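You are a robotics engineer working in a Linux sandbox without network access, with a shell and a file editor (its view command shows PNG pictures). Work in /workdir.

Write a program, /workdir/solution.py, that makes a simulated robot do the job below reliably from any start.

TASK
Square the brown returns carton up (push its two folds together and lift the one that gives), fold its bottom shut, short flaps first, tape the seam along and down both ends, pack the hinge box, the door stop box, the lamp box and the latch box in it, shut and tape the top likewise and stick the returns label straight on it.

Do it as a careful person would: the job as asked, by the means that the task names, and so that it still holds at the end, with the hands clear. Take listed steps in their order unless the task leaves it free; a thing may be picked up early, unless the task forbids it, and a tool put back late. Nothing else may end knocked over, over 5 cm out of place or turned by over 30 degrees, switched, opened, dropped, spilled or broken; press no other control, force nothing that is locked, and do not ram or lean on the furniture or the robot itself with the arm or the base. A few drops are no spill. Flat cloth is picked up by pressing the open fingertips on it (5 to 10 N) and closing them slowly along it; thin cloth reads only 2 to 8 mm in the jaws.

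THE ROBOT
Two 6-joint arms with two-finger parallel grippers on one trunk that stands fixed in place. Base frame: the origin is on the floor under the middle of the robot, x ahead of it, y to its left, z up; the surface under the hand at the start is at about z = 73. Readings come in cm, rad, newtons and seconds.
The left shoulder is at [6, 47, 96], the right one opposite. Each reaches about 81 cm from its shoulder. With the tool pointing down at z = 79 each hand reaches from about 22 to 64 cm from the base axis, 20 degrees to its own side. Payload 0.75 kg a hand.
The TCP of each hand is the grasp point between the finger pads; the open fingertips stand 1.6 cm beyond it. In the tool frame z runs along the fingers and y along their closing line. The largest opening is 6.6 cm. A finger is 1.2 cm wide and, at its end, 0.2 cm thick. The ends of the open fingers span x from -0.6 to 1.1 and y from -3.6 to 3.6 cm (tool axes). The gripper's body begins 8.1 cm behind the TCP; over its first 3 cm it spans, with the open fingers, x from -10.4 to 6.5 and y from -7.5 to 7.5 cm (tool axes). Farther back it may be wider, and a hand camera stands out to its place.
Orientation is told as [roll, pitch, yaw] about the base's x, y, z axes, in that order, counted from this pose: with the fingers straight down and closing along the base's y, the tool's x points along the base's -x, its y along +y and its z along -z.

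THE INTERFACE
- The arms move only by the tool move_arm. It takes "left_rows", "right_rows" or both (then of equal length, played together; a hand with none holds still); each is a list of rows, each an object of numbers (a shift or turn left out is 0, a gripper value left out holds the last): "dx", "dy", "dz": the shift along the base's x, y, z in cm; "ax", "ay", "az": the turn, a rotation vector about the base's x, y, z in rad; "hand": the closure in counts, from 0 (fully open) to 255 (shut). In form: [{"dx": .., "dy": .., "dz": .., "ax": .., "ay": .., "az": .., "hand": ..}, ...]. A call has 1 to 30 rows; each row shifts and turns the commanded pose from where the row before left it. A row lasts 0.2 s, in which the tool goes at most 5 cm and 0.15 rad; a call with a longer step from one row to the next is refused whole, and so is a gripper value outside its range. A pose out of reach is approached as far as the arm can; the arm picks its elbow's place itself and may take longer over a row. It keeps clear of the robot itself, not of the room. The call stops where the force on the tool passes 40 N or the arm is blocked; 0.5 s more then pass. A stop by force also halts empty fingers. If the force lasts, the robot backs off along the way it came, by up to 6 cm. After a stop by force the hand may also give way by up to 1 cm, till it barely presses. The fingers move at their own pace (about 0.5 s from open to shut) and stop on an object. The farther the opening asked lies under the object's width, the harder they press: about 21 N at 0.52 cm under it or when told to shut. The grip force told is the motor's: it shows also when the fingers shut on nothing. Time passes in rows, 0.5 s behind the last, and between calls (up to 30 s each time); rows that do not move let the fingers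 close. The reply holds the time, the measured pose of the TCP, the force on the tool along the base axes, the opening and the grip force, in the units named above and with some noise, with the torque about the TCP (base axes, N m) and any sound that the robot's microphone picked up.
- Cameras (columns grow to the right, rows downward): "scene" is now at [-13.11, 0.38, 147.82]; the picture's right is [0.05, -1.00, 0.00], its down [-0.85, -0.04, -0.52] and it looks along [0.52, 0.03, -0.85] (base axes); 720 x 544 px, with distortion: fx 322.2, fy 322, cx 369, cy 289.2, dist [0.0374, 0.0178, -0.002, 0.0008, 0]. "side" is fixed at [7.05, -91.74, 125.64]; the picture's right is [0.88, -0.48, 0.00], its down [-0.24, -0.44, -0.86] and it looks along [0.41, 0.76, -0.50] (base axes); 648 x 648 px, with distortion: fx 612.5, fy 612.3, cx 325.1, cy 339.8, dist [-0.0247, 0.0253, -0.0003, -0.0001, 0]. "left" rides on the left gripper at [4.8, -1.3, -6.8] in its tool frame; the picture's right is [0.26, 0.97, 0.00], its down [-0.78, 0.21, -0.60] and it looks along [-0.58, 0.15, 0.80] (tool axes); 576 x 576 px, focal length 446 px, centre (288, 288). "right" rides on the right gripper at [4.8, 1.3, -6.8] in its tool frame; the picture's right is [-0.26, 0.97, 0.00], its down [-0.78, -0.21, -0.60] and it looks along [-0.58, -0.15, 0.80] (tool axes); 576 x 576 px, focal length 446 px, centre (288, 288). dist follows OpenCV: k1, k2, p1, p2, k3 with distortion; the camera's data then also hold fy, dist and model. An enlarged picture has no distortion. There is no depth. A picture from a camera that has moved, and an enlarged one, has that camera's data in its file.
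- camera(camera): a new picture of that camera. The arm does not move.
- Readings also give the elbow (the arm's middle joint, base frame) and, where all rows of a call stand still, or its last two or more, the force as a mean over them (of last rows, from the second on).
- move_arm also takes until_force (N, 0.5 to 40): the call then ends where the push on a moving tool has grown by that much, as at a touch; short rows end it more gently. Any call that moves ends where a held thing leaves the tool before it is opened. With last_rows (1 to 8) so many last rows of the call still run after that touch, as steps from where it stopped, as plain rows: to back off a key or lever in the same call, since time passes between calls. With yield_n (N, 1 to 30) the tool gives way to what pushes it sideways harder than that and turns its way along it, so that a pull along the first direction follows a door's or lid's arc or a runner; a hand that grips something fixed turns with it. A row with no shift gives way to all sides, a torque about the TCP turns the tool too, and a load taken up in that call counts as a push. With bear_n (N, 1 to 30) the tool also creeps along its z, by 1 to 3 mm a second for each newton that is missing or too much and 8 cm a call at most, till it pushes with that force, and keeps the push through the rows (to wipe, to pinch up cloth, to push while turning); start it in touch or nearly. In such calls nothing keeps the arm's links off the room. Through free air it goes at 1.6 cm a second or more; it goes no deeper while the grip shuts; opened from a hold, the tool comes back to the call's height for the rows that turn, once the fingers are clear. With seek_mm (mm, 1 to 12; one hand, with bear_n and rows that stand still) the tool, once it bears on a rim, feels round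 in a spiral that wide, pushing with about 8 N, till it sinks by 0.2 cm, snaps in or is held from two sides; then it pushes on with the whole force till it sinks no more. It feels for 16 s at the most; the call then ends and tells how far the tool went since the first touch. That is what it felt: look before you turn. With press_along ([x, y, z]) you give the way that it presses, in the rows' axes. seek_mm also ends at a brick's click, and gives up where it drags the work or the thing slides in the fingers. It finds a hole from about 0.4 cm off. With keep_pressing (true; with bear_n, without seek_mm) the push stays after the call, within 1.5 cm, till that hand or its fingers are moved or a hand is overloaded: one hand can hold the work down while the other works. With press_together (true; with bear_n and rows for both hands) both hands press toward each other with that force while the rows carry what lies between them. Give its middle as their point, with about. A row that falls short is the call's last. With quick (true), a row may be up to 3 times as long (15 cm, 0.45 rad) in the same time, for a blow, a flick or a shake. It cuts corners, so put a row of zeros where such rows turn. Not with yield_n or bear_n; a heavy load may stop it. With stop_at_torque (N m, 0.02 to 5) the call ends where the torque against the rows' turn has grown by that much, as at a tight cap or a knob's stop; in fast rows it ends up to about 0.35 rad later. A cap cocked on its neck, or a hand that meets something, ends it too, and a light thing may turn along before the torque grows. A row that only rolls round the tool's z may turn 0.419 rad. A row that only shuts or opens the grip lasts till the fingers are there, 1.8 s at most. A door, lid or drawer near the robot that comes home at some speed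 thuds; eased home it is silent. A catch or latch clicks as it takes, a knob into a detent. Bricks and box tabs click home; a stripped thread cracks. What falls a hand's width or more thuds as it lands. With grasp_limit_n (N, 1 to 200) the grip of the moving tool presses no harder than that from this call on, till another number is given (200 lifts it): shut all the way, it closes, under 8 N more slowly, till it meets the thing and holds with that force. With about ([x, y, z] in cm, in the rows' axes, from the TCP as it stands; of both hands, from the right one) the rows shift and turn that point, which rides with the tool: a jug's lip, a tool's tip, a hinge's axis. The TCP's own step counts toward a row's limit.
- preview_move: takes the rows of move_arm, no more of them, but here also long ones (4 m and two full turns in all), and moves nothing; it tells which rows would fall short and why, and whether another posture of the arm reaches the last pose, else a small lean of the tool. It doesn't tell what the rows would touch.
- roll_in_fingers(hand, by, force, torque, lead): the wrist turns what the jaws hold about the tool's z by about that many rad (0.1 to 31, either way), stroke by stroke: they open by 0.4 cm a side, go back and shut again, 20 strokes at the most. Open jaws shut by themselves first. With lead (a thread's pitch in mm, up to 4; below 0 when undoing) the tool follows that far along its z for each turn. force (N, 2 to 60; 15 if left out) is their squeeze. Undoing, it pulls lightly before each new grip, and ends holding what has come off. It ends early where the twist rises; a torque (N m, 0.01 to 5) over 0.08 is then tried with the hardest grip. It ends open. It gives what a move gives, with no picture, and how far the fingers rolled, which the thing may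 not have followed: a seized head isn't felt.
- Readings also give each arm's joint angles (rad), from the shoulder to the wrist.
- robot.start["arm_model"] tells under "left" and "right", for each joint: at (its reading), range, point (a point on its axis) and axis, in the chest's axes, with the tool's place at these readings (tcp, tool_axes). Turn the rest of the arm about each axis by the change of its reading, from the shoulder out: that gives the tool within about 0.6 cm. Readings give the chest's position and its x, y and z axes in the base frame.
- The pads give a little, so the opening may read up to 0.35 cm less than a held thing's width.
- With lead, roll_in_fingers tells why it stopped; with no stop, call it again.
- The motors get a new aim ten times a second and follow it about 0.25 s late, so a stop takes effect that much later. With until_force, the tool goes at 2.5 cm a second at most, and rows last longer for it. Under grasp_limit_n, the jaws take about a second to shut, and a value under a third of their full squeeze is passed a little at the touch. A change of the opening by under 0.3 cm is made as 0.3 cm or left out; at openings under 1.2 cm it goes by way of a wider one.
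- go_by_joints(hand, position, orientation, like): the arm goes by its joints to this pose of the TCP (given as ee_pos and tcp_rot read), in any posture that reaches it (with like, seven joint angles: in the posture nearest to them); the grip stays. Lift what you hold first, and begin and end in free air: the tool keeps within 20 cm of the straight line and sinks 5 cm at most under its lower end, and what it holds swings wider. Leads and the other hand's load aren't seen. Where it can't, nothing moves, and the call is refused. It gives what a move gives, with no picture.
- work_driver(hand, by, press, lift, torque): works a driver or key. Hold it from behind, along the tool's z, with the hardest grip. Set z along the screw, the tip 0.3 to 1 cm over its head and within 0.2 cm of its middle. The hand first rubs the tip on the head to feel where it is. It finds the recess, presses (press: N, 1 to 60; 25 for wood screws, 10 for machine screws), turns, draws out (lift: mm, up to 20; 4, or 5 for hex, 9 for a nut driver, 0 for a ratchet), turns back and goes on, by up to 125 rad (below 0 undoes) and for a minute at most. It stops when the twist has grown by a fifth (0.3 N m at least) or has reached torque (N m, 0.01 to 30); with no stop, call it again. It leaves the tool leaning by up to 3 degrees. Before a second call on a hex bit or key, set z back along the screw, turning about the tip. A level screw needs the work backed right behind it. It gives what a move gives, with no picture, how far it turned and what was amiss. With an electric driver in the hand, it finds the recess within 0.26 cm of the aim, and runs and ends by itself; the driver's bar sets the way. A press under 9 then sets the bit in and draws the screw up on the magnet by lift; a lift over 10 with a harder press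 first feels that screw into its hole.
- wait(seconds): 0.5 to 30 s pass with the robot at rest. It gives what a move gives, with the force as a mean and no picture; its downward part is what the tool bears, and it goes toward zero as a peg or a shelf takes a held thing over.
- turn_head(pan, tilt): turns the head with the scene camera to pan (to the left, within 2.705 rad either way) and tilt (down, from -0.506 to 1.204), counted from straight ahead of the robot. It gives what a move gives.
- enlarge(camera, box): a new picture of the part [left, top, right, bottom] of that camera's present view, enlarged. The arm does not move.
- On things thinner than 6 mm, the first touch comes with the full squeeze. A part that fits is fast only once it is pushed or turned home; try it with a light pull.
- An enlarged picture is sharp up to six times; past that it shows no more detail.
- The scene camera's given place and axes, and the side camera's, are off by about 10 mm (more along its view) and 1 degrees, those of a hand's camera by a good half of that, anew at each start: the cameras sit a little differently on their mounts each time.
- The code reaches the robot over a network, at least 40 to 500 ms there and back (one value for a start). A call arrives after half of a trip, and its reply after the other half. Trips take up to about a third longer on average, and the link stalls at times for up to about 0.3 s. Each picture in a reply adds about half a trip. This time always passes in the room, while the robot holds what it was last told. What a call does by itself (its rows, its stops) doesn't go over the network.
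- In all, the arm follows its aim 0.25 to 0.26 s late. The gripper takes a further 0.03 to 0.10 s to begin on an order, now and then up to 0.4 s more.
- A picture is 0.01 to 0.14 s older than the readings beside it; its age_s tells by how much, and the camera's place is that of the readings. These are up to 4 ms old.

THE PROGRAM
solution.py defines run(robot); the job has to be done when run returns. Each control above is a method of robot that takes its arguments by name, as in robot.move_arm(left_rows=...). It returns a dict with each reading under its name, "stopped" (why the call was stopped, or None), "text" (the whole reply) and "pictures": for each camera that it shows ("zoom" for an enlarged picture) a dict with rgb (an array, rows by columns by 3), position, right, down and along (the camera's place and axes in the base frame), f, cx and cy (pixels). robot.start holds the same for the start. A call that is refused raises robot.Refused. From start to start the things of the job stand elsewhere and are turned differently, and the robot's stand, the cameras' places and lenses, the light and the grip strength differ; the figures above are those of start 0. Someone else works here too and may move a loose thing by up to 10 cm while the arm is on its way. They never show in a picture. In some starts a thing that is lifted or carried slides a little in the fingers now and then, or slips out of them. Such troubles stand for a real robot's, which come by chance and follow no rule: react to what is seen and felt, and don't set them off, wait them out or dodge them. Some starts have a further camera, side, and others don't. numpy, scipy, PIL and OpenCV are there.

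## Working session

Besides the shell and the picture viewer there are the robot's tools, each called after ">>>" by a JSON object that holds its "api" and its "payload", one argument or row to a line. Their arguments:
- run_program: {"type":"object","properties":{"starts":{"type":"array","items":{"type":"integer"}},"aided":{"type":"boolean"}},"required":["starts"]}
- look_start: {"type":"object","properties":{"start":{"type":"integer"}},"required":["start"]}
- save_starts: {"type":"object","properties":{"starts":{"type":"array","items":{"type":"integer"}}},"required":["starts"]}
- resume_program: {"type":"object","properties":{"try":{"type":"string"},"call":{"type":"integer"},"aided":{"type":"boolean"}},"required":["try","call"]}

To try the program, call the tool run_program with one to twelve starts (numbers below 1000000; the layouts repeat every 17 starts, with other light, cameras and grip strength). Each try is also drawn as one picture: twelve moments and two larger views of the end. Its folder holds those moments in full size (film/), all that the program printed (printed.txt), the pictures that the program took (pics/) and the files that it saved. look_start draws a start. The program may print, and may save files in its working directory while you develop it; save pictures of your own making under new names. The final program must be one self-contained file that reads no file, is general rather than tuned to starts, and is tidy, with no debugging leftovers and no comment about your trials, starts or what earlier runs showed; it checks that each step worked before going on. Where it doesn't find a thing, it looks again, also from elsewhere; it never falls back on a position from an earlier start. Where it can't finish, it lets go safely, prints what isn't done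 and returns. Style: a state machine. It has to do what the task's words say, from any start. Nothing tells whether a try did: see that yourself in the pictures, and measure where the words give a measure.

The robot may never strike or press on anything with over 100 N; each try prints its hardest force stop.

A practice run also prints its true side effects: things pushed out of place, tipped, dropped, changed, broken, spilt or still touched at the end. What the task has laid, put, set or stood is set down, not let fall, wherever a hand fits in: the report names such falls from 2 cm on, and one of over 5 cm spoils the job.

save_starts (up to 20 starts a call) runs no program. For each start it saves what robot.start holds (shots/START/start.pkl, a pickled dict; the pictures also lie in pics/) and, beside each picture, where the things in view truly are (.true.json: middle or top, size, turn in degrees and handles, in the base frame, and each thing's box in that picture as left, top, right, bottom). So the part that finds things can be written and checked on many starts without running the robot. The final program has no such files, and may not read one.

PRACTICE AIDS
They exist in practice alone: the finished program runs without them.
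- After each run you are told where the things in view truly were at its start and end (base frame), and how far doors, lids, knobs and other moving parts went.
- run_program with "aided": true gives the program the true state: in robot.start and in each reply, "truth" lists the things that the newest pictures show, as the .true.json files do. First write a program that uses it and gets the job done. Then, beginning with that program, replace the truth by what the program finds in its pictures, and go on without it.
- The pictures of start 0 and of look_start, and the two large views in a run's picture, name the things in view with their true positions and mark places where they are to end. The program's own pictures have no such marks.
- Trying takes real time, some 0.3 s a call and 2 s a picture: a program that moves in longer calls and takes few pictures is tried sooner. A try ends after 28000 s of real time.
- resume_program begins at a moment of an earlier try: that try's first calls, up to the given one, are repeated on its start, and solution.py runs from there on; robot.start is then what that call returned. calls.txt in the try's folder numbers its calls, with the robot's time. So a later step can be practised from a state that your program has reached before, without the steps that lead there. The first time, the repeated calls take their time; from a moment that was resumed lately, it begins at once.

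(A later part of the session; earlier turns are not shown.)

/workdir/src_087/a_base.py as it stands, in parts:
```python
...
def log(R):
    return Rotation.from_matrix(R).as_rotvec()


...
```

>>> {"api": "run_program", "payload": {
  "starts": [0,1,2,3,6,8,11,16],
  "aided": true
}}

```text
start 0: the program ran to its end; ended at 631 s after 471 calls; force stops 1, the hardest at 40 N; side effects: none; picture: runs/088_start0/film.png
truly, at the start (base frame, cm): brown returns carton middle [37.9, -21.5, 73.2], turned -76.0 degrees; hinge box middle [30.6, 16.3, 74.9], turned -87.0 degrees; brown returns carton inside top [33.5, -22.6, 81.8], turned -76.0 degrees; door stop box middle [31.1, 6.1, 75.4], turned -87.0 degrees; lamp box middle [38.4, 16.7, 76.3], turned -87.0 degrees; latch box middle [39.1, 6.6, 75.1], turned -87.0 degrees; returns label middle [50.4, 1.5, 80.5], turned -61.0 degrees; brown returns carton left wall middle [37.0, -18.1, 73.9], turned to 2.0 degrees (shut 90.0, open 0.0); brown returns carton left bottom flap middle [28.3, -20.2, 73.9], turned to 0.0 degrees (shut 90.0, open 0.0); brown returns carton front bottom flap middle [28.8, -23.7, 73.2], turned to 0.0 degrees (shut 90.0, open 0.0); brown returns carton left top flap middle [45.8, -16.0, 73.9], turned to 0.0 degrees (shut 90.0, open 0.0); brown returns carton front top flap middle [47.0, -19.3, 73.2], turned to 0.0 degrees (shut 90.0, open 0.0); spares tray middle [34.9, 11.3, 73.6], turned -87.0 degrees; label feeder middle [52.7, 2.8, 76.7], turned -61.0 degrees; brown returns carton back wall middle [41.9, -38.1, 74.2], turned to 178.0 degrees (shut 90.0, open 0.0); brown returns carton back bottom flap middle [32.7, -40.3, 74.2], turned to 0.0 degrees (shut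 90.0, open 0.0)
truly, at the end (base frame, cm): brown returns carton middle [46.8, -23.0, 78.2], turned -55.0 degrees; hinge box middle [30.6, 16.3, 74.9], turned -87.0 degrees; brown returns carton inside top [39.7, -27.9, 73.8], turned -55.0 degrees; door stop box middle [31.1, 6.1, 75.4], turned -87.0 degrees; lamp box middle [38.4, 16.7, 76.3], turned -87.0 degrees; latch box middle [39.1, 6.6, 75.1], turned -87.0 degrees; returns label middle [50.4, 1.5, 80.5], turned -61.0 degrees; brown returns carton back top flap middle [32.2, -32.4, 87.6], turned to 0.2 degrees (shut 90.0, open 0.0); brown returns carton right top flap middle [46.4, -37.6, 87.2], turned to 0.7 degrees (shut 90.0, open 0.0); brown returns carton back wall middle [32.2, -32.4, 78.2], turned to 88.0 degrees (shut 90.0, open 0.0); blue tape gun middle [43.5, -65.7, 75.9], turned 18.0 degrees; brown returns carton right wall middle [46.4, -37.7, 78.2], turned to 92.0 degrees (shut 90.0, open 0.0); brown returns carton back bottom flap middle [35.7, -29.9, 73.2], turned to 90.0 degrees (shut 90.0, open 0.0); brown returns carton right bottom flap middle [44.1, -34.1, 73.5], turned to 89.8 degrees (shut 90.0, open 0.0); brown returns carton front top flap middle [46.5, -23.2, 87.6], turned to 4.7 degrees (shut 90.0, open 0.0); brown returns carton left top flap middle [32.6, -17.7, 87.2], turned to 1.0 degrees (shut 90.0, open 0.0)
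truly, parts that move: brown returns carton left wall turns from 90 (shut) to 0 (open) degrees: 2 at the start, 2 to 134.4 on the way, 92 at the end; brown returns carton left bottom flap turns from 90 (shut) to 0 (open) degrees: 0 at the start, 0 to 99.9 on the way, 89.7 at the end; brown returns carton front bottom flap turns from 90 (shut) to 0 (open) degrees: 0 at the start, -1.1 to 90.3 on the way, 90 at the end; brown returns carton left top flap turns from 90 (shut) to 0 (open) degrees: 0 at the start, -1.4 to 1.4 on the way, 1 at the end; brown returns carton front top flap turns from 90 (shut) to 0 (open) degrees: 0 at the start, -2.1 to 8.5 on the way, 4.7 at the end; brown returns carton back wall turns from 90 (shut) to 0 (open) degrees: 178 at the start, 45.6 to 178 on the way, 88 at the end; brown returns carton back bottom flap turns from 90 (shut) to 0 (open) degrees: 0 at the start, -23.4 to 90.5 on the way, 90 at the end; brown returns carton back top flap turns from 90 (shut) to 0 (open) degrees: 0 at the start, -2.5 to 4.8 on the way, 0.2 at the end

start 1: the program ran to its end; ended at 985 s after 637 calls; force stops 0; side effects: returns gun is still touched; returns gun does not stay where it was left; picture: runs/088_start1/film.png
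truly, at the start (base frame, cm): brown returns carton middle [37.9, -13.5, 73.2], turned -93.0 degrees; hinge box middle [38.2, 7.6, 74.9], turned 83.0 degrees; brown returns carton inside top [33.5, -13.2, 81.8], turned -93.0 degrees; door stop box middle [39.4, 17.7, 75.4], turned 83.0 degrees; lamp box middle [30.4, 8.5, 76.3], turned 83.0 degrees; latch box middle [31.4, 18.7, 75.1], turned 83.0 degrees; returns label middle [50.9, 8.3, 80.5], turned -104.0 degrees; spares tray middle [34.8, 13.2, 73.6], turned 83.0 degrees; brown returns carton back wall middle [37.0, -30.4, 74.2], turned to 178.0 degrees (shut 90.0, open 0.0); brown returns carton back top flap middle [46.4, -30.9, 74.2], turned to 0.0 degrees (shut 90.0, open 0.0); brown returns carton right wall middle [36.8, -34.0, 73.5], turned to 2.0 degrees (shut 90.0, open 0.0); brown returns carton back bottom flap middle [27.6, -29.9, 74.2], turned to 0.0 degrees (shut 90.0, open 0.0); brown returns carton left wall middle [38.1, -10.0, 73.9], turned to 2.0 degrees (shut 90.0, open 0.0); brown returns carton front top flap middle [47.3, -14.0, 73.2], turned to 0.0 degrees (shut 90.0, open 0.0); brown returns carton right top flap middle [45.8, -34.4, 73.5], turned to -0.0 degrees (shut 90.0, open 0.0); brown returns carton left top flap middle [47.1, -10.4, 73.9], turned to 0.0 degrees (shut 90.0, open 0.0)
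truly, at the end (base frame, cm): brown returns carton middle [32.8, -28.4, 86.6], turned -69.0 degrees; hinge box middle [38.2, 7.6, 74.9], turned 83.0 degrees; brown returns carton inside top [40.9, -25.3, 91.1], turned -69.0 degrees; door stop box middle [39.4, 17.7, 75.4], turned 83.0 degrees; lamp box middle [30.4, 8.5, 76.3], turned 83.0 degrees; latch box middle [31.4, 18.7, 75.1], turned 83.0 degrees; returns label middle [50.9, 8.3, 80.5], turned -104.0 degrees; blue tape gun middle [43.1, -58.7, 91.1], turned -18.0 degrees; brown returns carton right wall middle [45.2, -36.4, 86.6], turned to 91.8 degrees (shut 90.0, open 0.0); brown returns carton right top flap middle [45.1, -36.4, 77.7], turned to 0.9 degrees (shut 90.0, open 0.0); brown returns carton right bottom flap middle [43.5, -32.4, 91.3], turned to 90.0 degrees (shut 90.0, open 0.0); brown returns carton front bottom flap middle [36.8, -26.9, 91.7], turned to 90.3 degrees (shut 90.0, open 0.0); brown returns carton front top flap middle [32.9, -28.4, 77.3], turned to 0.9 degrees (shut 90.0, open 0.0); brown returns carton back bottom flap middle [44.8, -23.2, 91.7], turned to 90.3 degrees (shut 90.0, open 0.0); brown returns carton back wall middle [48.8, -21.7, 86.6], turned to 88.2 degrees (shut 90.0, open 0.0); brown returns carton back top flap middle [48.8, -21.7, 77.3], turned to 0.9 degrees (shut 90.0, open 0.0)
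truly, parts that move: brown returns carton back wall turns from 90 (shut) to 0 (open) degrees: 178 at the start, 45 to 178 on the way, 88.2 at the end; brown returns carton back top flap turns from 90 (shut) to 0 (open) degrees: 0 at the start, -1.2 to 5.6 on the way, 0.9 at the end; brown returns carton right wall turns from 90 (shut) to 0 (open) degrees: 2 at the start, 2 to 135 on the way, 91.8 at the end; brown returns carton back bottom flap turns from 90 (shut) to 0 (open) degrees: 0 at the start, -11.6 to 90.4 on the way, 90.3 at the end; brown returns carton left wall turns from 90 (shut) to 0 (open) degrees: 2 at the start, 2 to 135 on the way, 91.8 at the end; brown returns carton front top flap turns from 90 (shut) to 0 (open) degrees: 0 at the start, -1.4 to 5.4 on the way, 0.9 at the end; brown returns carton right top flap turns from 90 (shut) to 0 (open) degrees: -0 at the start, -0.1 to 1.4 on the way, 0.9 at the end; brown returns carton left top flap turns from 90 (shut) to 0 (open) degrees: 0 at the start, -1.3 to 0.4 on the way, -1.1 at the end

start 2: the program ran to its end; ended at 573 s after 399 calls; force stops 1, the hardest at 50 N; side effects: none; picture: runs/088_start2/film.png
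truly, at the start (base frame, cm): brown returns carton middle [37.4, -9.4, 73.2], turned -93.0 degrees; hinge box middle [29.4, 10.7, 74.9], turned 3.0 degrees; brown returns carton inside top [32.9, -9.1, 81.8], turned -93.0 degrees; door stop box middle [39.6, 11.2, 75.4], turned 3.0 degrees; lamp box middle [29.0, 18.5, 76.3], turned 3.0 degrees; latch box middle [39.2, 19.2, 75.1], turned 3.0 degrees; returns label middle [52.4, 18.9, 80.5], turned -77.0 degrees; spares tray middle [34.4, 15.0, 73.6], turned 3.0 degrees; label feeder middle [54.9, 19.4, 76.7], turned -77.0 degrees; brown returns carton left bottom flap middle [28.6, -5.4, 73.9], turned to 0.0 degrees (shut 90.0, open 0.0); brown returns carton left wall middle [37.6, -5.9, 73.9], turned to 2.0 degrees (shut 90.0, open 0.0); brown returns carton front bottom flap middle [28.0, -8.9, 73.2], turned to 0.0 degrees (shut 90.0, open 0.0); brown returns carton back wall middle [36.5, -26.3, 74.2], turned to 178.0 degrees (shut 90.0, open 0.0); brown returns carton back bottom flap middle [27.1, -25.8, 74.2], turned to 0.0 degrees (shut 90.0, open 0.0); brown returns carton left top flap middle [46.6, -6.3, 73.9], turned to 0.0 degrees (shut 90.0, open 0.0); brown returns carton front top flap middle [46.8, -9.9, 73.2], turned to 0.0 degrees (shut 90.0, open 0.0)
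truly, at the end (base frame, cm): brown returns carton middle [30.6, -57.1, 81.5], turned 163.0 degrees; hinge box middle [29.4, 10.7, 74.9], turned 3.0 degrees; brown returns carton inside top [34.4, -49.2, 77.2], turned 163.0 degrees; door stop box middle [39.6, 11.2, 75.4], turned 3.0 degrees; lamp box middle [29.0, 18.5, 76.3], turned 3.0 degrees; latch box middle [39.2, 19.2, 75.1], turned 3.0 degrees; returns label middle [52.4, 18.9, 80.5], turned -77.0 degrees; brown returns carton front top flap middle [27.4, -58.5, 89.9], turned to -31.1 degrees (shut 90.0, open 0.0); brown returns carton left top flap middle [41.6, -51.5, 93.7], turned to 0.5 degrees (shut 90.0, open 0.0); brown returns carton back top flap middle [33.0, -39.8, 90.4], turned to 1.2 degrees (shut 90.0, open 0.0); brown returns carton right top flap middle [19.5, -44.7, 86.4], turned to 0.4 degrees (shut 90.0, open 0.0); brown returns carton left wall middle [44.2, -52.3, 85.1], turned to 89.9 degrees (shut 90.0, open 0.0); brown returns carton back wall middle [35.7, -40.5, 81.5], turned to 90.1 degrees (shut 90.0, open 0.0); brown returns carton right wall middle [22.0, -45.4, 77.8], turned to 89.9 degrees (shut 90.0, open 0.0); brown returns carton left bottom flap middle [41.6, -51.5, 79.4], turned to 89.9 degrees (shut 90.0, open 0.0); brown returns carton front bottom flap middle [33.3, -53.5, 76.7], turned to 90.1 degrees (shut 90.0, open 0.0)
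truly, parts that move: brown returns carton left bottom flap turns from 90 (shut) to 0 (open) degrees: 0 at the start, -0.1 to 98.9 on the way, 89.9 at the end; brown returns carton left wall turns from 90 (shut) to 0 (open) degrees: 2 at the start, 2 to 135 on the way, 89.9 at the end; brown returns carton front bottom flap turns from 90 (shut) to 0 (open) degrees: 0 at the start, 0 to 90.3 on the way, 90.1 at the end; brown returns carton back wall turns from 90 (shut) to 0 (open) degrees: 178 at the start, 45 to 178 on the way, 90.1 at the end; brown returns carton back bottom flap turns from 90 (shut) to 0 (open) degrees: 0 at the start, -11.7 to 90.3 on the way, 90.2 at the end; brown returns carton left top flap turns from 90 (shut) to 0 (open) degrees: 0 at the start, -1 to 0.5 on the way, 0.5 at the end; brown returns carton front top flap turns from 90 (shut) to 0 (open) degrees: 0 at the start, -65.7 to 4.2 on the way, -31.1 at the end; brown returns carton back top flap turns from 90 (shut) to 0 (open) degrees: 0 at the start, -1.2 to 4.5 on the way, 1.2 at the end

start 3: the program ran to its end; ended at 1080 s after 806 calls; force stops 0; side effects: none; picture: runs/088_start3/film.png
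truly, at the start (base frame, cm): brown returns carton middle [47.0, -21.8, 73.2], turned -90.0 degrees; hinge box middle [32.9, 17.4, 74.9], turned -71.0 degrees; brown returns carton inside top [42.5, -21.8, 81.8], turned -90.0 degrees; door stop box middle [36.2, 7.8, 75.4], turned -71.0 degrees; lamp box middle [40.3, 19.9, 76.3], turned -71.0 degrees; latch box middle [43.8, 10.3, 75.1], turned -71.0 degrees; returns label middle [56.9, 5.7, 80.5], turned -90.0 degrees; spares tray middle [38.4, 13.8, 73.6], turned -71.0 degrees; label feeder middle [59.5, 5.7, 76.7], turned -90.0 degrees; brown returns carton front bottom flap middle [37.6, -21.8, 73.2], turned to 0.0 degrees (shut 90.0, open 0.0); brown returns carton left bottom flap middle [38.0, -18.3, 73.9], turned to 0.0 degrees (shut 90.0, open 0.0); brown returns carton back bottom flap middle [37.6, -38.8, 74.2], turned to 0.0 degrees (shut 90.0, open 0.0); brown returns carton left wall middle [47.0, -18.3, 73.9], turned to 2.0 degrees (shut 90.0, open 0.0); brown returns carton back wall middle [47.0, -38.8, 74.2], turned to 178.0 degrees (shut 90.0, open 0.0); brown returns carton right bottom flap middle [38.0, -42.3, 73.5], turned to -0.0 degrees (shut 90.0, open 0.0); brown returns carton left top flap middle [56.0, -18.3, 73.9], turned to 0.0 degrees (shut 90.0, open 0.0)
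truly, at the end (base frame, cm): brown returns carton middle [45.8, -16.8, 78.2], turned -58.0 degrees; hinge box middle [41.1, -20.0, 74.8], turned 122.0 degrees; brown returns carton inside top [38.5, -21.4, 73.8], turned -58.0 degrees; door stop box middle [37.4, -14.1, 75.7], turned -56.0 degrees; lamp box middle [32.3, -17.1, 76.6], turned -53.0 degrees; latch box middle [35.6, -23.5, 75.0], turned -57.0 degrees; returns label middle [34.9, -22.9, 83.5], turned -148.0 degrees; brown returns carton right top flap middle [42.7, -28.1, 82.9], turned to 90.0 degrees (shut 90.0, open 0.0); brown returns carton back top flap middle [34.8, -23.8, 83.3], turned to 90.3 degrees (shut 90.0, open 0.0); brown returns carton back wall middle [31.1, -26.1, 78.2], turned to 90.1 degrees (shut 90.0, open 0.0); brown returns carton right wall middle [45.0, -31.7, 78.2], turned to 89.9 degrees (shut 90.0, open 0.0); blue tape gun middle [48.6, -67.2, 75.9], turned 15.0 degrees; brown returns carton right bottom flap middle [42.7, -28.1, 73.5], turned to 89.7 degrees (shut 90.0, open 0.0); brown returns carton back bottom flap middle [34.8, -23.8, 73.2], turned to 90.0 degrees (shut 90.0, open 0.0); brown returns carton front top flap middle [42.1, -19.1, 83.3], turned to 90.2 degrees (shut 90.0, open 0.0); brown returns carton left top flap middle [34.2, -14.8, 82.9], turned to 90.0 degrees (shut 90.0, open 0.0)
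truly, parts that move: brown returns carton front bottom flap turns from 90 (shut) to 0 (open) degrees: 0 at the start, -1.7 to 90.3 on the way, 90 at the end; brown returns carton left bottom flap turns from 90 (shut) to 0 (open) degrees: 0 at the start, -0.2 to 100.4 on the way, 89.7 at the end; brown returns carton back bottom flap turns from 90 (shut) to 0 (open) degrees: 0 at the start, -29.4 to 90.3 on the way, 90 at the end; brown returns carton left wall turns from 90 (shut) to 0 (open) degrees: 2 at the start, 2 to 133.9 on the way, 89.9 at the end; brown returns carton back wall turns from 90 (shut) to 0 (open) degrees: 178 at the start, 46.1 to 178 on the way, 90.1 at the end; brown returns carton right bottom flap turns from 90 (shut) to 0 (open) degrees: -0 at the start, -0.2 to 161.3 on the way, 89.7 at the end; brown returns carton left top flap turns from 90 (shut) to 0 (open) degrees: 0 at the start, -1.9 to 102.8 on the way, 90 at the end; brown returns carton front top flap turns from 90 (shut) to 0 (open) degrees: 0 at the start, -8.5 to 90.5 on the way, 90.2 at the end

start 6: the program ran to its end; ended at 1075 s after 646 calls; force stops 0; side effects: returns carton back bottom is still touched; returns carton front bottom is still touched; returns gun is still touched; picture: runs/088_start6/film.png
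truly, at the start (base frame, cm): brown returns carton middle [43.9, -12.5, 73.2], turned -90.0 degrees; hinge box middle [34.7, 18.7, 74.9], turned -89.0 degrees; brown returns carton inside top [39.5, -12.5, 81.8], turned -90.0 degrees; door stop box middle [34.8, 8.5, 75.4], turned -89.0 degrees; lamp box middle [42.5, 18.7, 76.3], turned -89.0 degrees; latch box middle [42.8, 8.5, 75.1], turned -89.0 degrees; returns label middle [58.1, 14.8, 80.5], turned -124.0 degrees; spares tray middle [38.7, 13.5, 73.6], turned -89.0 degrees; brown returns carton left bottom flap middle [34.9, -9.0, 73.9], turned to 0.0 degrees (shut 90.0, open 0.0); brown returns carton front bottom flap middle [34.5, -12.5, 73.2], turned to 0.0 degrees (shut 90.0, open 0.0); brown returns carton back bottom flap middle [34.7, -29.5, 74.2], turned to 0.0 degrees (shut 90.0, open 0.0); brown returns carton left wall middle [43.9, -8.9, 73.9], turned to 2.0 degrees (shut 90.0, open 0.0); label feeder middle [60.2, 13.4, 76.7], turned -124.0 degrees; brown returns carton back wall middle [44.1, -29.4, 74.2], turned to 178.0 degrees (shut 90.0, open 0.0); brown returns carton right bottom flap middle [35.1, -33.0, 73.5], turned to -0.0 degrees (shut 90.0, open 0.0); brown returns carton right wall middle [44.1, -33.0, 73.5], turned to 2.0 degrees (shut 90.0, open 0.0)
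truly, at the end (base frame, cm): brown returns carton middle [31.5, -26.9, 86.6], turned -65.0 degrees; hinge box middle [34.7, 18.7, 74.9], turned -89.0 degrees; brown returns carton inside top [39.4, -23.3, 91.1], turned -65.0 degrees; door stop box middle [34.8, 8.5, 75.4], turned -89.0 degrees; lamp box middle [42.5, 18.8, 76.3], turned -89.0 degrees; latch box middle [42.8, 8.7, 75.1], turned -89.0 degrees; returns label middle [58.1, 14.8, 80.5], turned -124.0 degrees; brown returns carton left bottom flap middle [36.1, -15.9, 91.3], turned to 90.0 degrees (shut 90.0, open 0.0); brown returns carton left wall middle [34.2, -12.0, 86.6], turned to 91.8 degrees (shut 90.0, open 0.0); blue tape gun middle [44.4, -33.2, 105.6], turned 116.0 degrees; brown returns carton back bottom flap middle [43.1, -21.0, 91.7], turned to 90.3 degrees (shut 90.0, open 0.0); brown returns carton front bottom flap middle [35.4, -25.1, 91.7], turned to 90.2 degrees (shut 90.0, open 0.0); brown returns carton back wall middle [47.0, -19.2, 86.6], turned to 88.2 degrees (shut 90.0, open 0.0); brown returns carton left top flap middle [34.2, -11.9, 77.7], turned to -1.1 degrees (shut 90.0, open 0.0); brown returns carton right bottom flap middle [42.4, -30.3, 91.2], turned to 91.6 degrees (shut 90.0, open 0.0); brown returns carton back top flap middle [47.0, -19.2, 77.3], turned to 0.3 degrees (shut 90.0, open 0.0)
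truly, parts that move: brown returns carton left bottom flap turns from 90 (shut) to 0 (open) degrees: 0 at the start, 0 to 100.1 on the way, 90 at the end; brown returns carton front bottom flap turns from 90 (shut) to 0 (open) degrees: 0 at the start, -0.1 to 90.3 on the way, 90.2 at the end; brown returns carton back bottom flap turns from 90 (shut) to 0 (open) degrees: 0 at the start, -14.1 to 90.3 on the way, 90.3 at the end; brown returns carton left wall turns from 90 (shut) to 0 (open) degrees: 2 at the start, 2 to 135 on the way, 91.8 at the end; brown returns carton back wall turns from 90 (shut) to 0 (open) degrees: 178 at the start, 45 to 178 on the way, 88.2 at the end; brown returns carton right bottom flap turns from 90 (shut) to 0 (open) degrees: -0 at the start, -0 to 163.9 on the way, 91.6 at the end; brown returns carton right wall turns from 90 (shut) to 0 (open) degrees: 2 at the start, 2 to 135 on the way, 91.8 at the end; brown returns carton left top flap turns from 90 (shut) to 0 (open) degrees: 0 at the start, -1.4 to 0 on the way, -1.1 at the end

start 8: the program ran to its end; ended at 613 s after 483 calls; force stops 8, the hardest at 48 N; side effects: returns carton front top is still touched; picture: runs/088_start8/film.png
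truly, at the start (base frame, cm): brown returns carton middle [37.8, -5.2, 73.2], turned -84.0 degrees; hinge box middle [37.2, 20.4, 74.9], turned 79.0 degrees; brown returns carton inside top [33.4, -5.7, 81.8], turned -84.0 degrees; door stop box middle [39.1, 30.5, 75.4], turned 79.0 degrees; lamp box middle [29.5, 21.9, 76.3], turned 79.0 degrees; latch box middle [31.3, 32.0, 75.1], turned 79.0 degrees; returns label middle [55.6, 23.1, 80.5], turned -115.0 degrees; brown returns carton left wall middle [37.4, -1.7, 73.9], turned to 2.0 degrees (shut 90.0, open 0.0); brown returns carton left bottom flap middle [28.5, -2.7, 73.9], turned to 0.0 degrees (shut 90.0, open 0.0); brown returns carton front bottom flap middle [28.5, -6.2, 73.2], turned to 0.0 degrees (shut 90.0, open 0.0); brown returns carton left top flap middle [46.4, -0.7, 73.9], turned to 0.0 degrees (shut 90.0, open 0.0); spares tray middle [34.3, 26.3, 73.6], turned 79.0 degrees; brown returns carton front top flap middle [47.1, -4.2, 73.2], turned to 0.0 degrees (shut 90.0, open 0.0); brown returns carton back wall middle [39.6, -22.1, 74.2], turned to 178.0 degrees (shut 90.0, open 0.0); brown returns carton back bottom flap middle [30.3, -23.1, 74.2], turned to 0.0 degrees (shut 90.0, open 0.0); brown returns carton back top flap middle [49.0, -21.1, 74.2], turned to 0.0 degrees (shut 90.0, open 0.0)
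truly, at the end (base frame, cm): brown returns carton middle [49.6, -11.4, 90.6], turned -57.0 degrees; hinge box middle [37.2, 20.4, 74.9], turned 79.0 degrees; brown returns carton inside top [53.4, -9.0, 81.9], turned -57.0 degrees; door stop box middle [39.1, 30.5, 75.4], turned 79.0 degrees; lamp box middle [29.5, 21.9, 76.3], turned 79.0 degrees; latch box middle [31.3, 32.0, 75.1], turned 79.0 degrees; returns label middle [55.6, 23.1, 80.5], turned -115.0 degrees; brown returns carton front top flap middle [45.0, -14.3, 94.8], turned to -85.9 degrees (shut 90.0, open 0.0); brown returns carton front bottom flap middle [53.9, -8.7, 86.3], turned to 90.0 degrees (shut 90.0, open 0.0); brown returns carton right top flap middle [48.6, -26.6, 81.8], turned to 1.1 degrees (shut 90.0, open 0.0); brown returns carton right wall middle [56.2, -21.8, 81.9], turned to 88.9 degrees (shut 90.0, open 0.0); brown returns carton right bottom flap middle [57.9, -15.6, 81.8], turned to 89.7 degrees (shut 90.0, open 0.0); brown returns carton left bottom flap middle [49.4, -2.4, 82.0], turned to 89.7 degrees (shut 90.0, open 0.0); brown returns carton left top flap middle [35.5, -6.0, 81.8], turned to -1.1 degrees (shut 90.0, open 0.0); brown returns carton left wall middle [43.1, -1.3, 81.9], turned to 88.9 degrees (shut 90.0, open 0.0); brown returns carton back bottom flap middle [54.1, -8.9, 77.5], turned to 90.0 degrees (shut 90.0, open 0.0)
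truly, parts that move: brown returns carton left wall turns from 90 (shut) to 0 (open) degrees: 2 at the start, 2 to 134.1 on the way, 88.9 at the end; brown returns carton left bottom flap turns from 90 (shut) to 0 (open) degrees: 0 at the start, 0 to 107.4 on the way, 89.7 at the end; brown returns carton front bottom flap turns from 90 (shut) to 0 (open) degrees: 0 at the start, -1.5 to 90.3 on the way, 90 at the end; brown returns carton left top flap turns from 90 (shut) to 0 (open) degrees: 0 at the start, -1.8 to 0 on the way, -1.1 at the end; brown returns carton front top flap turns from 90 (shut) to 0 (open) degrees: 0 at the start, -104.3 to 2.2 on the way, -85.9 at the end; brown returns carton back wall turns from 90 (shut) to 0 (open) degrees: 178 at the start, 45.9 to 178 on the way, 91.1 at the end; brown returns carton back bottom flap turns from 90 (shut) to 0 (open) degrees: 0 at the start, -25.2 to 90.4 on the way, 90 at the end; brown returns carton back top flap turns from 90 (shut) to 0 (open) degrees: 0 at the start, -1.3 to 5.9 on the way, 1.1 at the end

start 11: the program ran to its end; ended at 479 s after 427 calls; force stops 0; side effects: none; picture: runs/088_start11/film.png
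truly, at the start (base frame, cm): brown returns carton middle [41.1, -25.9, 73.2], turned -65.0 degrees; hinge box middle [36.5, 5.3, 74.9], turned 85.0 degrees; brown returns carton inside top [37.1, -27.7, 81.8], turned -65.0 degrees; door stop box middle [37.4, 15.5, 75.4], turned 85.0 degrees; lamp box middle [28.7, 6.0, 76.3], turned 85.0 degrees; latch box middle [29.4, 16.2, 75.1], turned 85.0 degrees; returns label middle [49.1, 4.7, 80.5], turned -69.0 degrees; spares tray middle [33.0, 10.9, 73.6], turned 85.0 degrees; label feeder middle [51.6, 5.6, 76.7], turned -69.0 degrees; brown returns carton left bottom flap middle [31.5, -26.4, 73.9], turned to 0.0 degrees (shut 90.0, open 0.0); brown returns carton left wall middle [39.7, -22.7, 73.9], turned to 2.0 degrees (shut 90.0, open 0.0); brown returns carton front bottom flap middle [32.6, -29.8, 73.2], turned to 0.0 degrees (shut 90.0, open 0.0); brown returns carton left top flap middle [47.8, -18.9, 73.9], turned to 0.0 degrees (shut 90.0, open 0.0); brown returns carton front top flap middle [49.7, -21.9, 73.2], turned to 0.0 degrees (shut 90.0, open 0.0); brown returns carton back bottom flap middle [39.7, -45.2, 74.2], turned to 0.0 degrees (shut 90.0, open 0.0); brown returns carton back wall middle [48.2, -41.3, 74.2], turned to 178.0 degrees (shut 90.0, open 0.0)
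truly, at the end (base frame, cm): brown returns carton middle [42.8, -19.2, 73.2], turned -57.0 degrees; hinge box middle [36.5, 5.3, 74.9], turned 85.0 degrees; brown returns carton inside top [39.0, -21.6, 81.8], turned -57.0 degrees; door stop box middle [37.4, 15.5, 75.4], turned 85.0 degrees; lamp box middle [28.7, 6.0, 76.3], turned 85.0 degrees; latch box middle [29.4, 16.2, 75.1], turned 85.0 degrees; returns label middle [49.1, 4.7, 80.5], turned -69.0 degrees; blue tape gun middle [41.5, -64.8, 75.9], turned 11.0 degrees; brown returns carton back bottom flap middle [43.7, -38.1, 78.0], turned to -0.7 degrees (shut 90.0, open 0.0); brown returns carton right bottom flap middle [46.1, -41.1, 75.4], turned to 0.6 degrees (shut 90.0, open 0.0); brown returns carton back wall middle [51.6, -33.0, 77.9], turned to 165.2 degrees (shut 90.0, open 0.0); brown returns carton right wall middle [53.7, -36.2, 75.4], turned to 14.8 degrees (shut 90.0, open 0.0); brown returns carton front bottom flap middle [34.9, -24.2, 73.2], turned to 0.6 degrees (shut 90.0, open 0.0); brown returns carton left bottom flap middle [33.1, -20.8, 75.8], turned to -0.4 degrees (shut 90.0, open 0.0)
truly, parts that move: brown returns carton left bottom flap turns from 90 (shut) to 0 (open) degrees: 0 at the start, -0.9 to 0.3 on the way, -0.4 at the end; brown returns carton left wall turns from 90 (shut) to 0 (open) degrees: 2 at the start, 2 to 70.6 on the way, 14.8 at the end; brown returns carton front bottom flap turns from 90 (shut) to 0 (open) degrees: 0 at the start, 0 to 0.9 on the way, 0.6 at the end; brown returns carton left top flap turns from 90 (shut) to 0 (open) degrees: 0 at the start, -0.9 to 0.3 on the way, -0.9 at the end; brown returns carton front top flap turns from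 90 (shut) to 0 (open) degrees: 0 at the start, 0 to 2.5 on the way, 0.8 at the end; brown returns carton back bottom flap turns from 90 (shut) to 0 (open) degrees: 0 at the start, -14.2 to 0.3 on the way, -0.7 at the end; brown returns carton back wall turns from 90 (shut) to 0 (open) degrees: 178 at the start, 109.4 to 178 on the way, 165.2 at the end; brown returns carton right bottom flap turns from 90 (shut) to 0 (open) degrees: -0 at the start, -0 to 0.8 on the way, 0.6 at the end

start 16: the program ran to its end; ended at 1073 s after 783 calls; force stops 0; side effects: none; picture: runs/088_start16/film.png
truly, at the start (base frame, cm): brown returns carton middle [44.1, -11.3, 73.2], turned -76.0 degrees; hinge box middle [45.2, 33.6, 74.9], turned -175.0 degrees; brown returns carton inside top [39.7, -12.4, 81.8], turned -76.0 degrees; door stop box middle [35.0, 32.8, 75.4], turned -175.0 degrees; lamp box middle [45.8, 25.8, 76.3], turned -175.0 degrees; latch box middle [35.7, 24.8, 75.1], turned -175.0 degrees; returns label middle [58.5, 22.5, 80.5], turned -106.0 degrees; brown returns carton left bottom flap middle [34.5, -10.0, 73.9], turned to 0.0 degrees (shut 90.0, open 0.0); brown returns carton front bottom flap middle [34.9, -13.5, 73.2], turned to 0.0 degrees (shut 90.0, open 0.0); spares tray middle [40.3, 29.2, 73.6], turned -175.0 degrees; brown returns carton left wall middle [43.2, -7.9, 73.9], turned to 2.0 degrees (shut 90.0, open 0.0); label feeder middle [61.0, 21.8, 76.7], turned -106.0 degrees; brown returns carton left top flap middle [52.0, -5.8, 73.9], turned to 0.0 degrees (shut 90.0, open 0.0); brown returns carton front top flap middle [53.2, -9.1, 73.2], turned to 0.0 degrees (shut 90.0, open 0.0); brown returns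 carton back bottom flap middle [38.9, -30.0, 74.2], turned to 0.0 degrees (shut 90.0, open 0.0); brown returns carton back wall middle [48.0, -27.8, 74.2], turned to 178.0 degrees (shut 90.0, open 0.0)
truly, at the end (base frame, cm): brown returns carton middle [43.9, -16.9, 78.2], turned -57.0 degrees; hinge box middle [39.7, -20.3, 75.0], turned 125.0 degrees; brown returns carton inside top [36.6, -21.7, 73.8], turned -57.0 degrees; door stop box middle [35.1, -14.9, 75.7], turned -55.0 degrees; lamp box middle [30.3, -18.2, 76.6], turned 125.0 degrees; latch box middle [34.2, -24.0, 75.2], turned 123.0 degrees; returns label middle [32.9, -23.2, 83.5], turned -146.0 degrees; brown returns carton right top flap middle [40.9, -28.3, 82.9], turned to 90.0 degrees (shut 90.0, open 0.0); brown returns carton back top flap middle [33.0, -24.1, 83.3], turned to 90.3 degrees (shut 90.0, open 0.0); brown returns carton right wall middle [43.3, -31.9, 78.2], turned to 89.7 degrees (shut 90.0, open 0.0); brown returns carton back wall middle [29.4, -26.5, 78.2], turned to 90.3 degrees (shut 90.0, open 0.0); blue tape gun middle [48.8, -47.2, 75.9], turned 3.0 degrees; spares tray middle [40.3, 29.2, 73.6], turned -175.0 degrees; brown returns carton right bottom flap middle [40.9, -28.3, 73.5], turned to 89.7 degrees (shut 90.0, open 0.0); brown returns carton front top flap middle [40.3, -19.3, 83.3], turned to 90.2 degrees (shut 90.0, open 0.0); brown returns carton back bottom flap middle [33.0, -24.1, 73.2], turned to 90.0 degrees (shut 90.0, open 0.0)
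truly, parts that move: brown returns carton left bottom flap turns from 90 (shut) to 0 (open) degrees: 0 at the start, -0.1 to 113.1 on the way, 89.7 at the end; brown returns carton front bottom flap turns from 90 (shut) to 0 (open) degrees: 0 at the start, -1.2 to 90.3 on the way, 90 at the end; brown returns carton left wall turns from 90 (shut) to 0 (open) degrees: 2 at the start, 2 to 134.6 on the way, 89.7 at the end; brown returns carton left top flap turns from 90 (shut) to 0 (open) degrees: 0 at the start, -1.4 to 109 on the way, 90 at the end; brown returns carton front top flap turns from 90 (shut) to 0 (open) degrees: 0 at the start, -5 to 90.7 on the way, 90.2 at the end; brown returns carton back bottom flap turns from 90 (shut) to 0 (open) degrees: 0 at the start, -26.7 to 90.3 on the way, 90 at the end; brown returns carton back wall turns from 90 (shut) to 0 (open) degrees: 178 at the start, 45.4 to 178 on the way, 90.3 at the end; brown returns carton right bottom flap turns from 90 (shut) to 0 (open) degrees: -0 at the start, -0 to 156.8 on the way, 89.7 at the end
```

```bash
cd /workdir && cat > sm.sh <<'EOF'
#!/bin/bash
# sm.sh [RUN] : troubles and last state of all tries of a run
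R=${1:-$(ls runs | tail -1 | cut -c1-3)}; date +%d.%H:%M
for d in runs/${R}_*; do echo "## $d $(grep -a '^==' $d/log.txt | tail -1)"; grep -a -n -v '^ \|^==' $d/log.txt | cut -c1-${W:-130} | head -${N:-9}; done
EOF
chmod +x sm.sh; ./sm.sh
```

```text
30.07:17
## runs/088_start0 == pack n=471 t=631.0
71:set_upright: a move ended early: stopped in row 3 (right hand): the force on the tool passed its limit at 40 N (the readings ar
## runs/088_start1 == recover n=637 t=984.2
14:open_up: a move ended early: stopped in row 17 (right hand): the arm was blocked (hand on something outside); the commanded pos
22:open_up: a move ended early: stopped in row 18 (right hand): the arm was blocked (hand on something outside); the commanded pos
64:fold_near_flap: a move ended early: out of reach
90:tape_left_end: there is no room to steady the carton
109:tape_left_end: there is no room to steady the carton
127:tape_left_end: there is no room to steady the carton
146:tape_left_end: there is no room to steady the carton
165:tape_left_end: there is no room to steady the carton
168:recover: the right arm can't reach [ 38. -55.  82.]
## runs/088_start11 == recover n=427 t=479.0
14:open_up: a move ended early: stopped in row 20 (right hand): the arm was blocked (hand on something outside); the commanded pos
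28:stand_up: a move ended early: out of reach
34:stand_up: the right arm can't reach [ 41. -28.  91.]
45:open_up: the carton has not opened
56:open_up: the carton has not opened
67:open_up: the carton has not opened
82:stand_up: a move ended early: out of reach
92:stand_up: the right arm has no posture for [ 36. -33.  87.]
97:stand_up: the right arm has no posture for [ 36. -33.  87.]
## runs/088_start16 == press_label n=750 t=1042.5
50:fold_near_flap: a move ended early: out of reach
128:fold_short_flaps: a move ended early: stopped in row 14 (right hand): the force on the tool changed by as much as was asked; t
## runs/088_start2 == recover n=399 t=572.9
96:set_upright: a move ended early: stopped in row 2 (right hand): the force on the tool passed its limit at 50 N (the readings ar
101:lay_on_side: the right arm has no free way to [ 30. -60.  98.]
103:recover: the right arm has no free way to [ 27. -54. 101.]
105:recover: the right arm has no free way to [ 27. -54. 101.]
107:recover: the right arm has no free way to [ 27. -54. 101.]
109:recover: the right arm has no free way to [ 27. -54. 101.]
111:recover: the right arm has no free way to [ 27. -54. 101.]
113:recover: the right arm has no free way to [ 27. -54. 101.]
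115:recover: the right arm has no free way to [ 27. -54. 101.]
## runs/088_start3 == press_label n=770 t=1047.4
143:fold_short_flaps: a move ended early: stopped in row 14 (right hand): the force on the tool changed by as much as was asked; t
## runs/088_start6 == recover n=646 t=1074.0
40:fold_near_flap: a move ended early: out of reach
61:tape_left_end: there is no room to steady the carton
80:tape_left_end: there is no room to steady the carton
98:tape_left_end: there is no room to steady the carton
116:tape_left_end: there is no room to steady the carton
120:recover: a move ended early: stopped in row 7 (right hand): the held thing left the tool; the commanded pose is now the measur
138:tape_left_end: there is no room to steady the carton
157:tape_left_end: there is no room to steady the carton
175:tape_left_end: there is no room to steady the carton
## runs/088_start8 == recover n=483 t=612.7
41:check_long_flaps: the long flaps are not shut
79:set_upright: a move ended early: stopped in row 3 (right hand): the force on the tool passed its limit at 48 N (the readings ar
86:set_upright: a move ended early: stopped in row 28 (right hand): the force on the tool passed its limit at 40 N (the readings a
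93:set_upright: a move ended early: stopped in row 28 (right hand): the force on the tool passed its limit at 40 N (the readings a
100:set_upright: a move ended early: stopped in row 2 (right hand): the force on the tool passed its limit at 40 N (the readings a
107:set_upright: a move ended early: stopped in row 28 (right hand): the force on the tool passed its limit at 40 N (the readings 
114:set_upright: a move ended early: stopped in row 28 (right hand): the force on the tool passed its limit at 41 N (the readings 
121:set_upright: a move ended early: stopped in row 28 (right hand): the force on the tool passed its limit at 40 N (the readings 
128:set_upright: a move ended early: stopped in row 28 (right hand): the force on the tool passed its limit at 41 N (the readings 
```

```bash
cd /workdir; f(){ echo "## $1"; sed -n "$2" runs/088_start$1/log.txt | sed 's/    carton //; s/ up -\?0.[01]//' | cut -c1-${3:-105}; }; f 11 '2,36p'; f 1 '8,24p'; f 0 '62,84p'; f 2 '90,99p'; f 8 '72,82p'
```

```text
## 11
n=42 (44.7,-33.6) yaw -65 roll 90 th 2.0 N0 F0 L0 R-0 | 0 0 0 0
== drag_flat n=42 t=35.5
n=43 (44.7,-33.6) yaw -65 roll 90 th 2.0 N0 F0 L0 R-0 | 0 0 0 0
n=46 (44.7,-33.6) yaw -65 roll 90 th 2.0 N0 F0 L0 R-0 | 0 0 0 -0
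== drag_flat n=54 t=50.4
n=55 (45.0,-31.6) yaw -64 roll 90 th 2.0 N0 F0 L0 R-0 | 0 0 0 -0
n=58 (45.1,-31.6) yaw -64 roll 90 th 2.0 N0 F0 L0 R-0 | 0 0 0 -0
== drag_flat n=64 t=61.7
n=65 (45.3,-29.8) yaw -63 roll 90 th 2.0 N0 F0 L0 R-0 | 0 0 0 -0
== open_up n=65 t=61.7
n=72 (45.3,-29.8) yaw -64 roll 90 th 2.0 N0 F0 L0 R-0 | 0 0 0 -0
   ! 87 93.1 ['stopped in row 20 (right hand): the arm was blocked (hand on something outside); the comma
open_up: a move ended early: stopped in row 20 (right hand): the arm was blocked (hand on something outsi
== recover n=87 t=93.1
n=101 (43.4,-29.1) yaw -65 roll 90 th 2.0 N0 F0 L0 R0 | 0 -0 0 0
== drag_flat n=101 t=105.7
n=102 (43.4,-29.1) yaw -65 roll 90 th 2.0 N0 F0 L0 R0 | 0 -0 0 0
== open_up n=102 t=105.7
n=109 (43.5,-29.1) yaw -65 roll 90 th 2.0 N0 F0 L0 R0 | 0 -0 0 0
n=131 (42.6,-27.3) yaw -66 roll 90 th 14.0 N0 F0 L0 R-0 | 0 -0 0 0
== push_out n=131 t=148.0
n=137 (44.8,-26.5) yaw -66 roll 90 th 12.9 N0 F0 L0 R-0 | 0 -0 0 0
== push_out n=137 t=157.1
== stand_up n=137 t=157.1
n=141 (44.8,-26.5) yaw -66 roll 90 th 12.9 N0 F0 L0 R-0 | 0 -0 0 0
   ! 145 169.1 ["right hand out of reach, approached as far as the arm can: row 3 (row 3: the arm can't t
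stand_up: a move ended early: out of reach
== recover n=145 t=169.1
n=157 (47.8,-25.1) yaw -66 roll 90 th 13.5 N1 F-1 L0 R0 | 0 -0 0 0
== push_out n=157 t=173.8
== stand_up n=157 t=173.8
n=161 (47.9,-25.1) yaw -66 roll 90 th 13.5 N1 F-1 L-0 R0 | 0 -0 0 0
stand_up: the right arm can't reach [ 41. -28.  91.]
== recover n=164 t=184.9
n=177 (47.5,-26.4) yaw -63 roll 90 th 4.4 N1 F-1 L-1 R1 | 0 -0 0 0
## 1
n=55 (38.5,-26.4) yaw -88 roll 90 th 2.0 N0 F0 L0 R-0 | 0 0 0 -0
== drag_flat n=61 t=69.8
n=62 (37.3,-28.0) yaw -89 roll 90 th 2.0 N0 F0 L0 R-0 | 0 0 0 -0
== open_up n=62 t=69.8
n=69 (37.3,-28.0) yaw -89 roll 90 th 2.0 N0 F0 L0 R-0 | 0 0 0 -0
   ! 83 101.8 ['stopped in row 17 (right hand): the arm was blocked (hand on something outside); the comm
open_up: a move ended early: stopped in row 17 (right hand): the arm was blocked (hand on something outsi
== recover n=83 t=101.8
n=97 (38.3,-27.5) yaw -87 roll 90 th 2.0 N0 F0 L0 R0 | 0 0 0 -0
== drag_flat n=97 t=115.3
n=98 (38.3,-27.5) yaw -87 roll 90 th 2.0 N0 F0 L0 R0 | 0 0 0 -0
== open_up n=98 t=115.3
n=105 (38.3,-27.5) yaw -87 roll 90 th 2.0 N0 F0 L0 R0 | 0 0 0 -0
   ! 120 151.6 ['stopped in row 18 (right hand): the arm was blocked (hand on something outside); the com
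open_up: a move ended early: stopped in row 18 (right hand): the arm was blocked (hand on something outsi
== recover n=120 t=151.6
n=134 (39.2,-27.2) yaw -85 roll 90 th 2.0 N0 F0 L0 R-0 | 0 0 0 0
## 0
n=280 (43.0,-18.0) yaw -94 roll 0 th 92.1 N90 F90 L90 R90 | 1 1 -1 1
n=283 (43.0,-18.0) yaw -94 roll -0 th 92.1 N90 F90 L90 R90 | 1 1 -1 1
== lay_on_side n=286 t=384.2
n=287 (41.9,-20.9) yaw -85 roll -0 th 92.1 N90 F90 L90 R90 | 1 1 -1 1
n=294 (41.9,-20.9) yaw -85 roll 0 th 92.1 N90 F90 L90 R90 | 1 1 -1 1
== set_upright n=303 t=414.8
n=304 (46.4,-21.3) yaw -90 roll 90 th 87.9 N1 F0 L-1 R1 | 90 90 90 90
n=309 (46.4,-21.3) yaw -90 roll 90 th 87.9 N1 F0 L1 R1 | 90 90 90 90
   ! 313 431.1 ['stopped in row 3 (right hand): the force on the tool passed its limit at 40 N (the readi
set_upright: a move ended early: stopped in row 3 (right hand): the force on the tool passed its limit at
== recover n=313 t=431.1
n=324 (42.3,-27.9) yaw -58 roll 0 th 87.9 N1 F5 L1 R1 | 90 90 90 90
== pack n=324 t=434.2
n=325 (42.3,-27.9) yaw -58 roll 0 th 87.9 N1 F5 L1 R1 | 90 90 90 90
== take_far_flap n=325 t=434.2
n=328 (42.3,-27.9) yaw -58 roll -0 th 87.9 N1 F5 L1 R1 | 90 90 90 90
== pinch_far_flap n=329 t=440.9
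== square_up n=330 t=441.9
n=334 (38.8,-28.2) yaw -56 roll 0 th 87.9 N1 F5 L1 R1 | 90 90 90 90
== pack n=336 t=450.9
n=337 (38.8,-28.2) yaw -56 roll 0 th 87.9 N1 F5 L1 R1 | 90 90 90 90
== spread_flap n=337 t=450.9
n=340 (38.8,-28.2) yaw -56 roll 0 th 87.9 N1 F5 L1 R1 | 90 90 90 90
## 2
n=355 (44.8,-15.5) yaw -90 roll 0 th 89.8 N90 F90 L90 R90 | 0 1 -1 0
n=363 (44.8,-15.5) yaw -90 roll -0 th 89.8 N90 F90 L90 R90 | 0 1 -1 0
== set_upright n=374 t=534.1
n=375 (45.4,-16.2) yaw -92 roll 90 th 90.3 N1 F-0 L-1 R0 | 90 90 90 90
n=380 (45.4,-16.2) yaw -92 roll 90 th 90.3 N1 F-0 L0 R0 | 90 90 90 90
   ! 384 550.9 ['stopped in row 2 (right hand): the force on the tool passed its limit at 50 N (the readi
set_upright: a move ended early: stopped in row 2 (right hand): the force on the tool passed its limit at
== recover n=384 t=550.9
n=395 (33.2,-49.5) yaw -2 roll 148 th 89.9 N1 F90 L90 R90 | 1 -32 0 0 up -3.5
== lay_on_side n=395 t=553.2
## 8
== lay_on_side n=319 t=417.4
n=320 (43.8,-12.6) yaw -96 roll -0 th 88.9 N90 F90 L90 R90 | 1 0 -1 1
n=328 (43.8,-12.6) yaw -96 roll -0 th 88.9 N90 F90 L90 R90 | 1 0 -1 1
== set_upright n=338 t=452.5
n=339 (44.9,-12.7) yaw -98 roll 90 th 91.1 N0 F0 L-1 R1 | 90 90 90 90
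n=344 (44.9,-12.7) yaw -98 roll 90 th 91.1 N1 F0 L-1 R1 | 90 90 90 90
   ! 348 468.8 ['stopped in row 3 (right hand): the force on the tool passed its limit at 48 N (the readi
set_upright: a move ended early: stopped in row 3 (right hand): the force on the tool passed its limit at
== recover n=348 t=468.8
n=359 (49.6,-11.9) yaw -50 roll 90 th 91.1 N1 F-47 L-1 R1 | 90 90 90 90
== set_upright n=359 t=473.2
```

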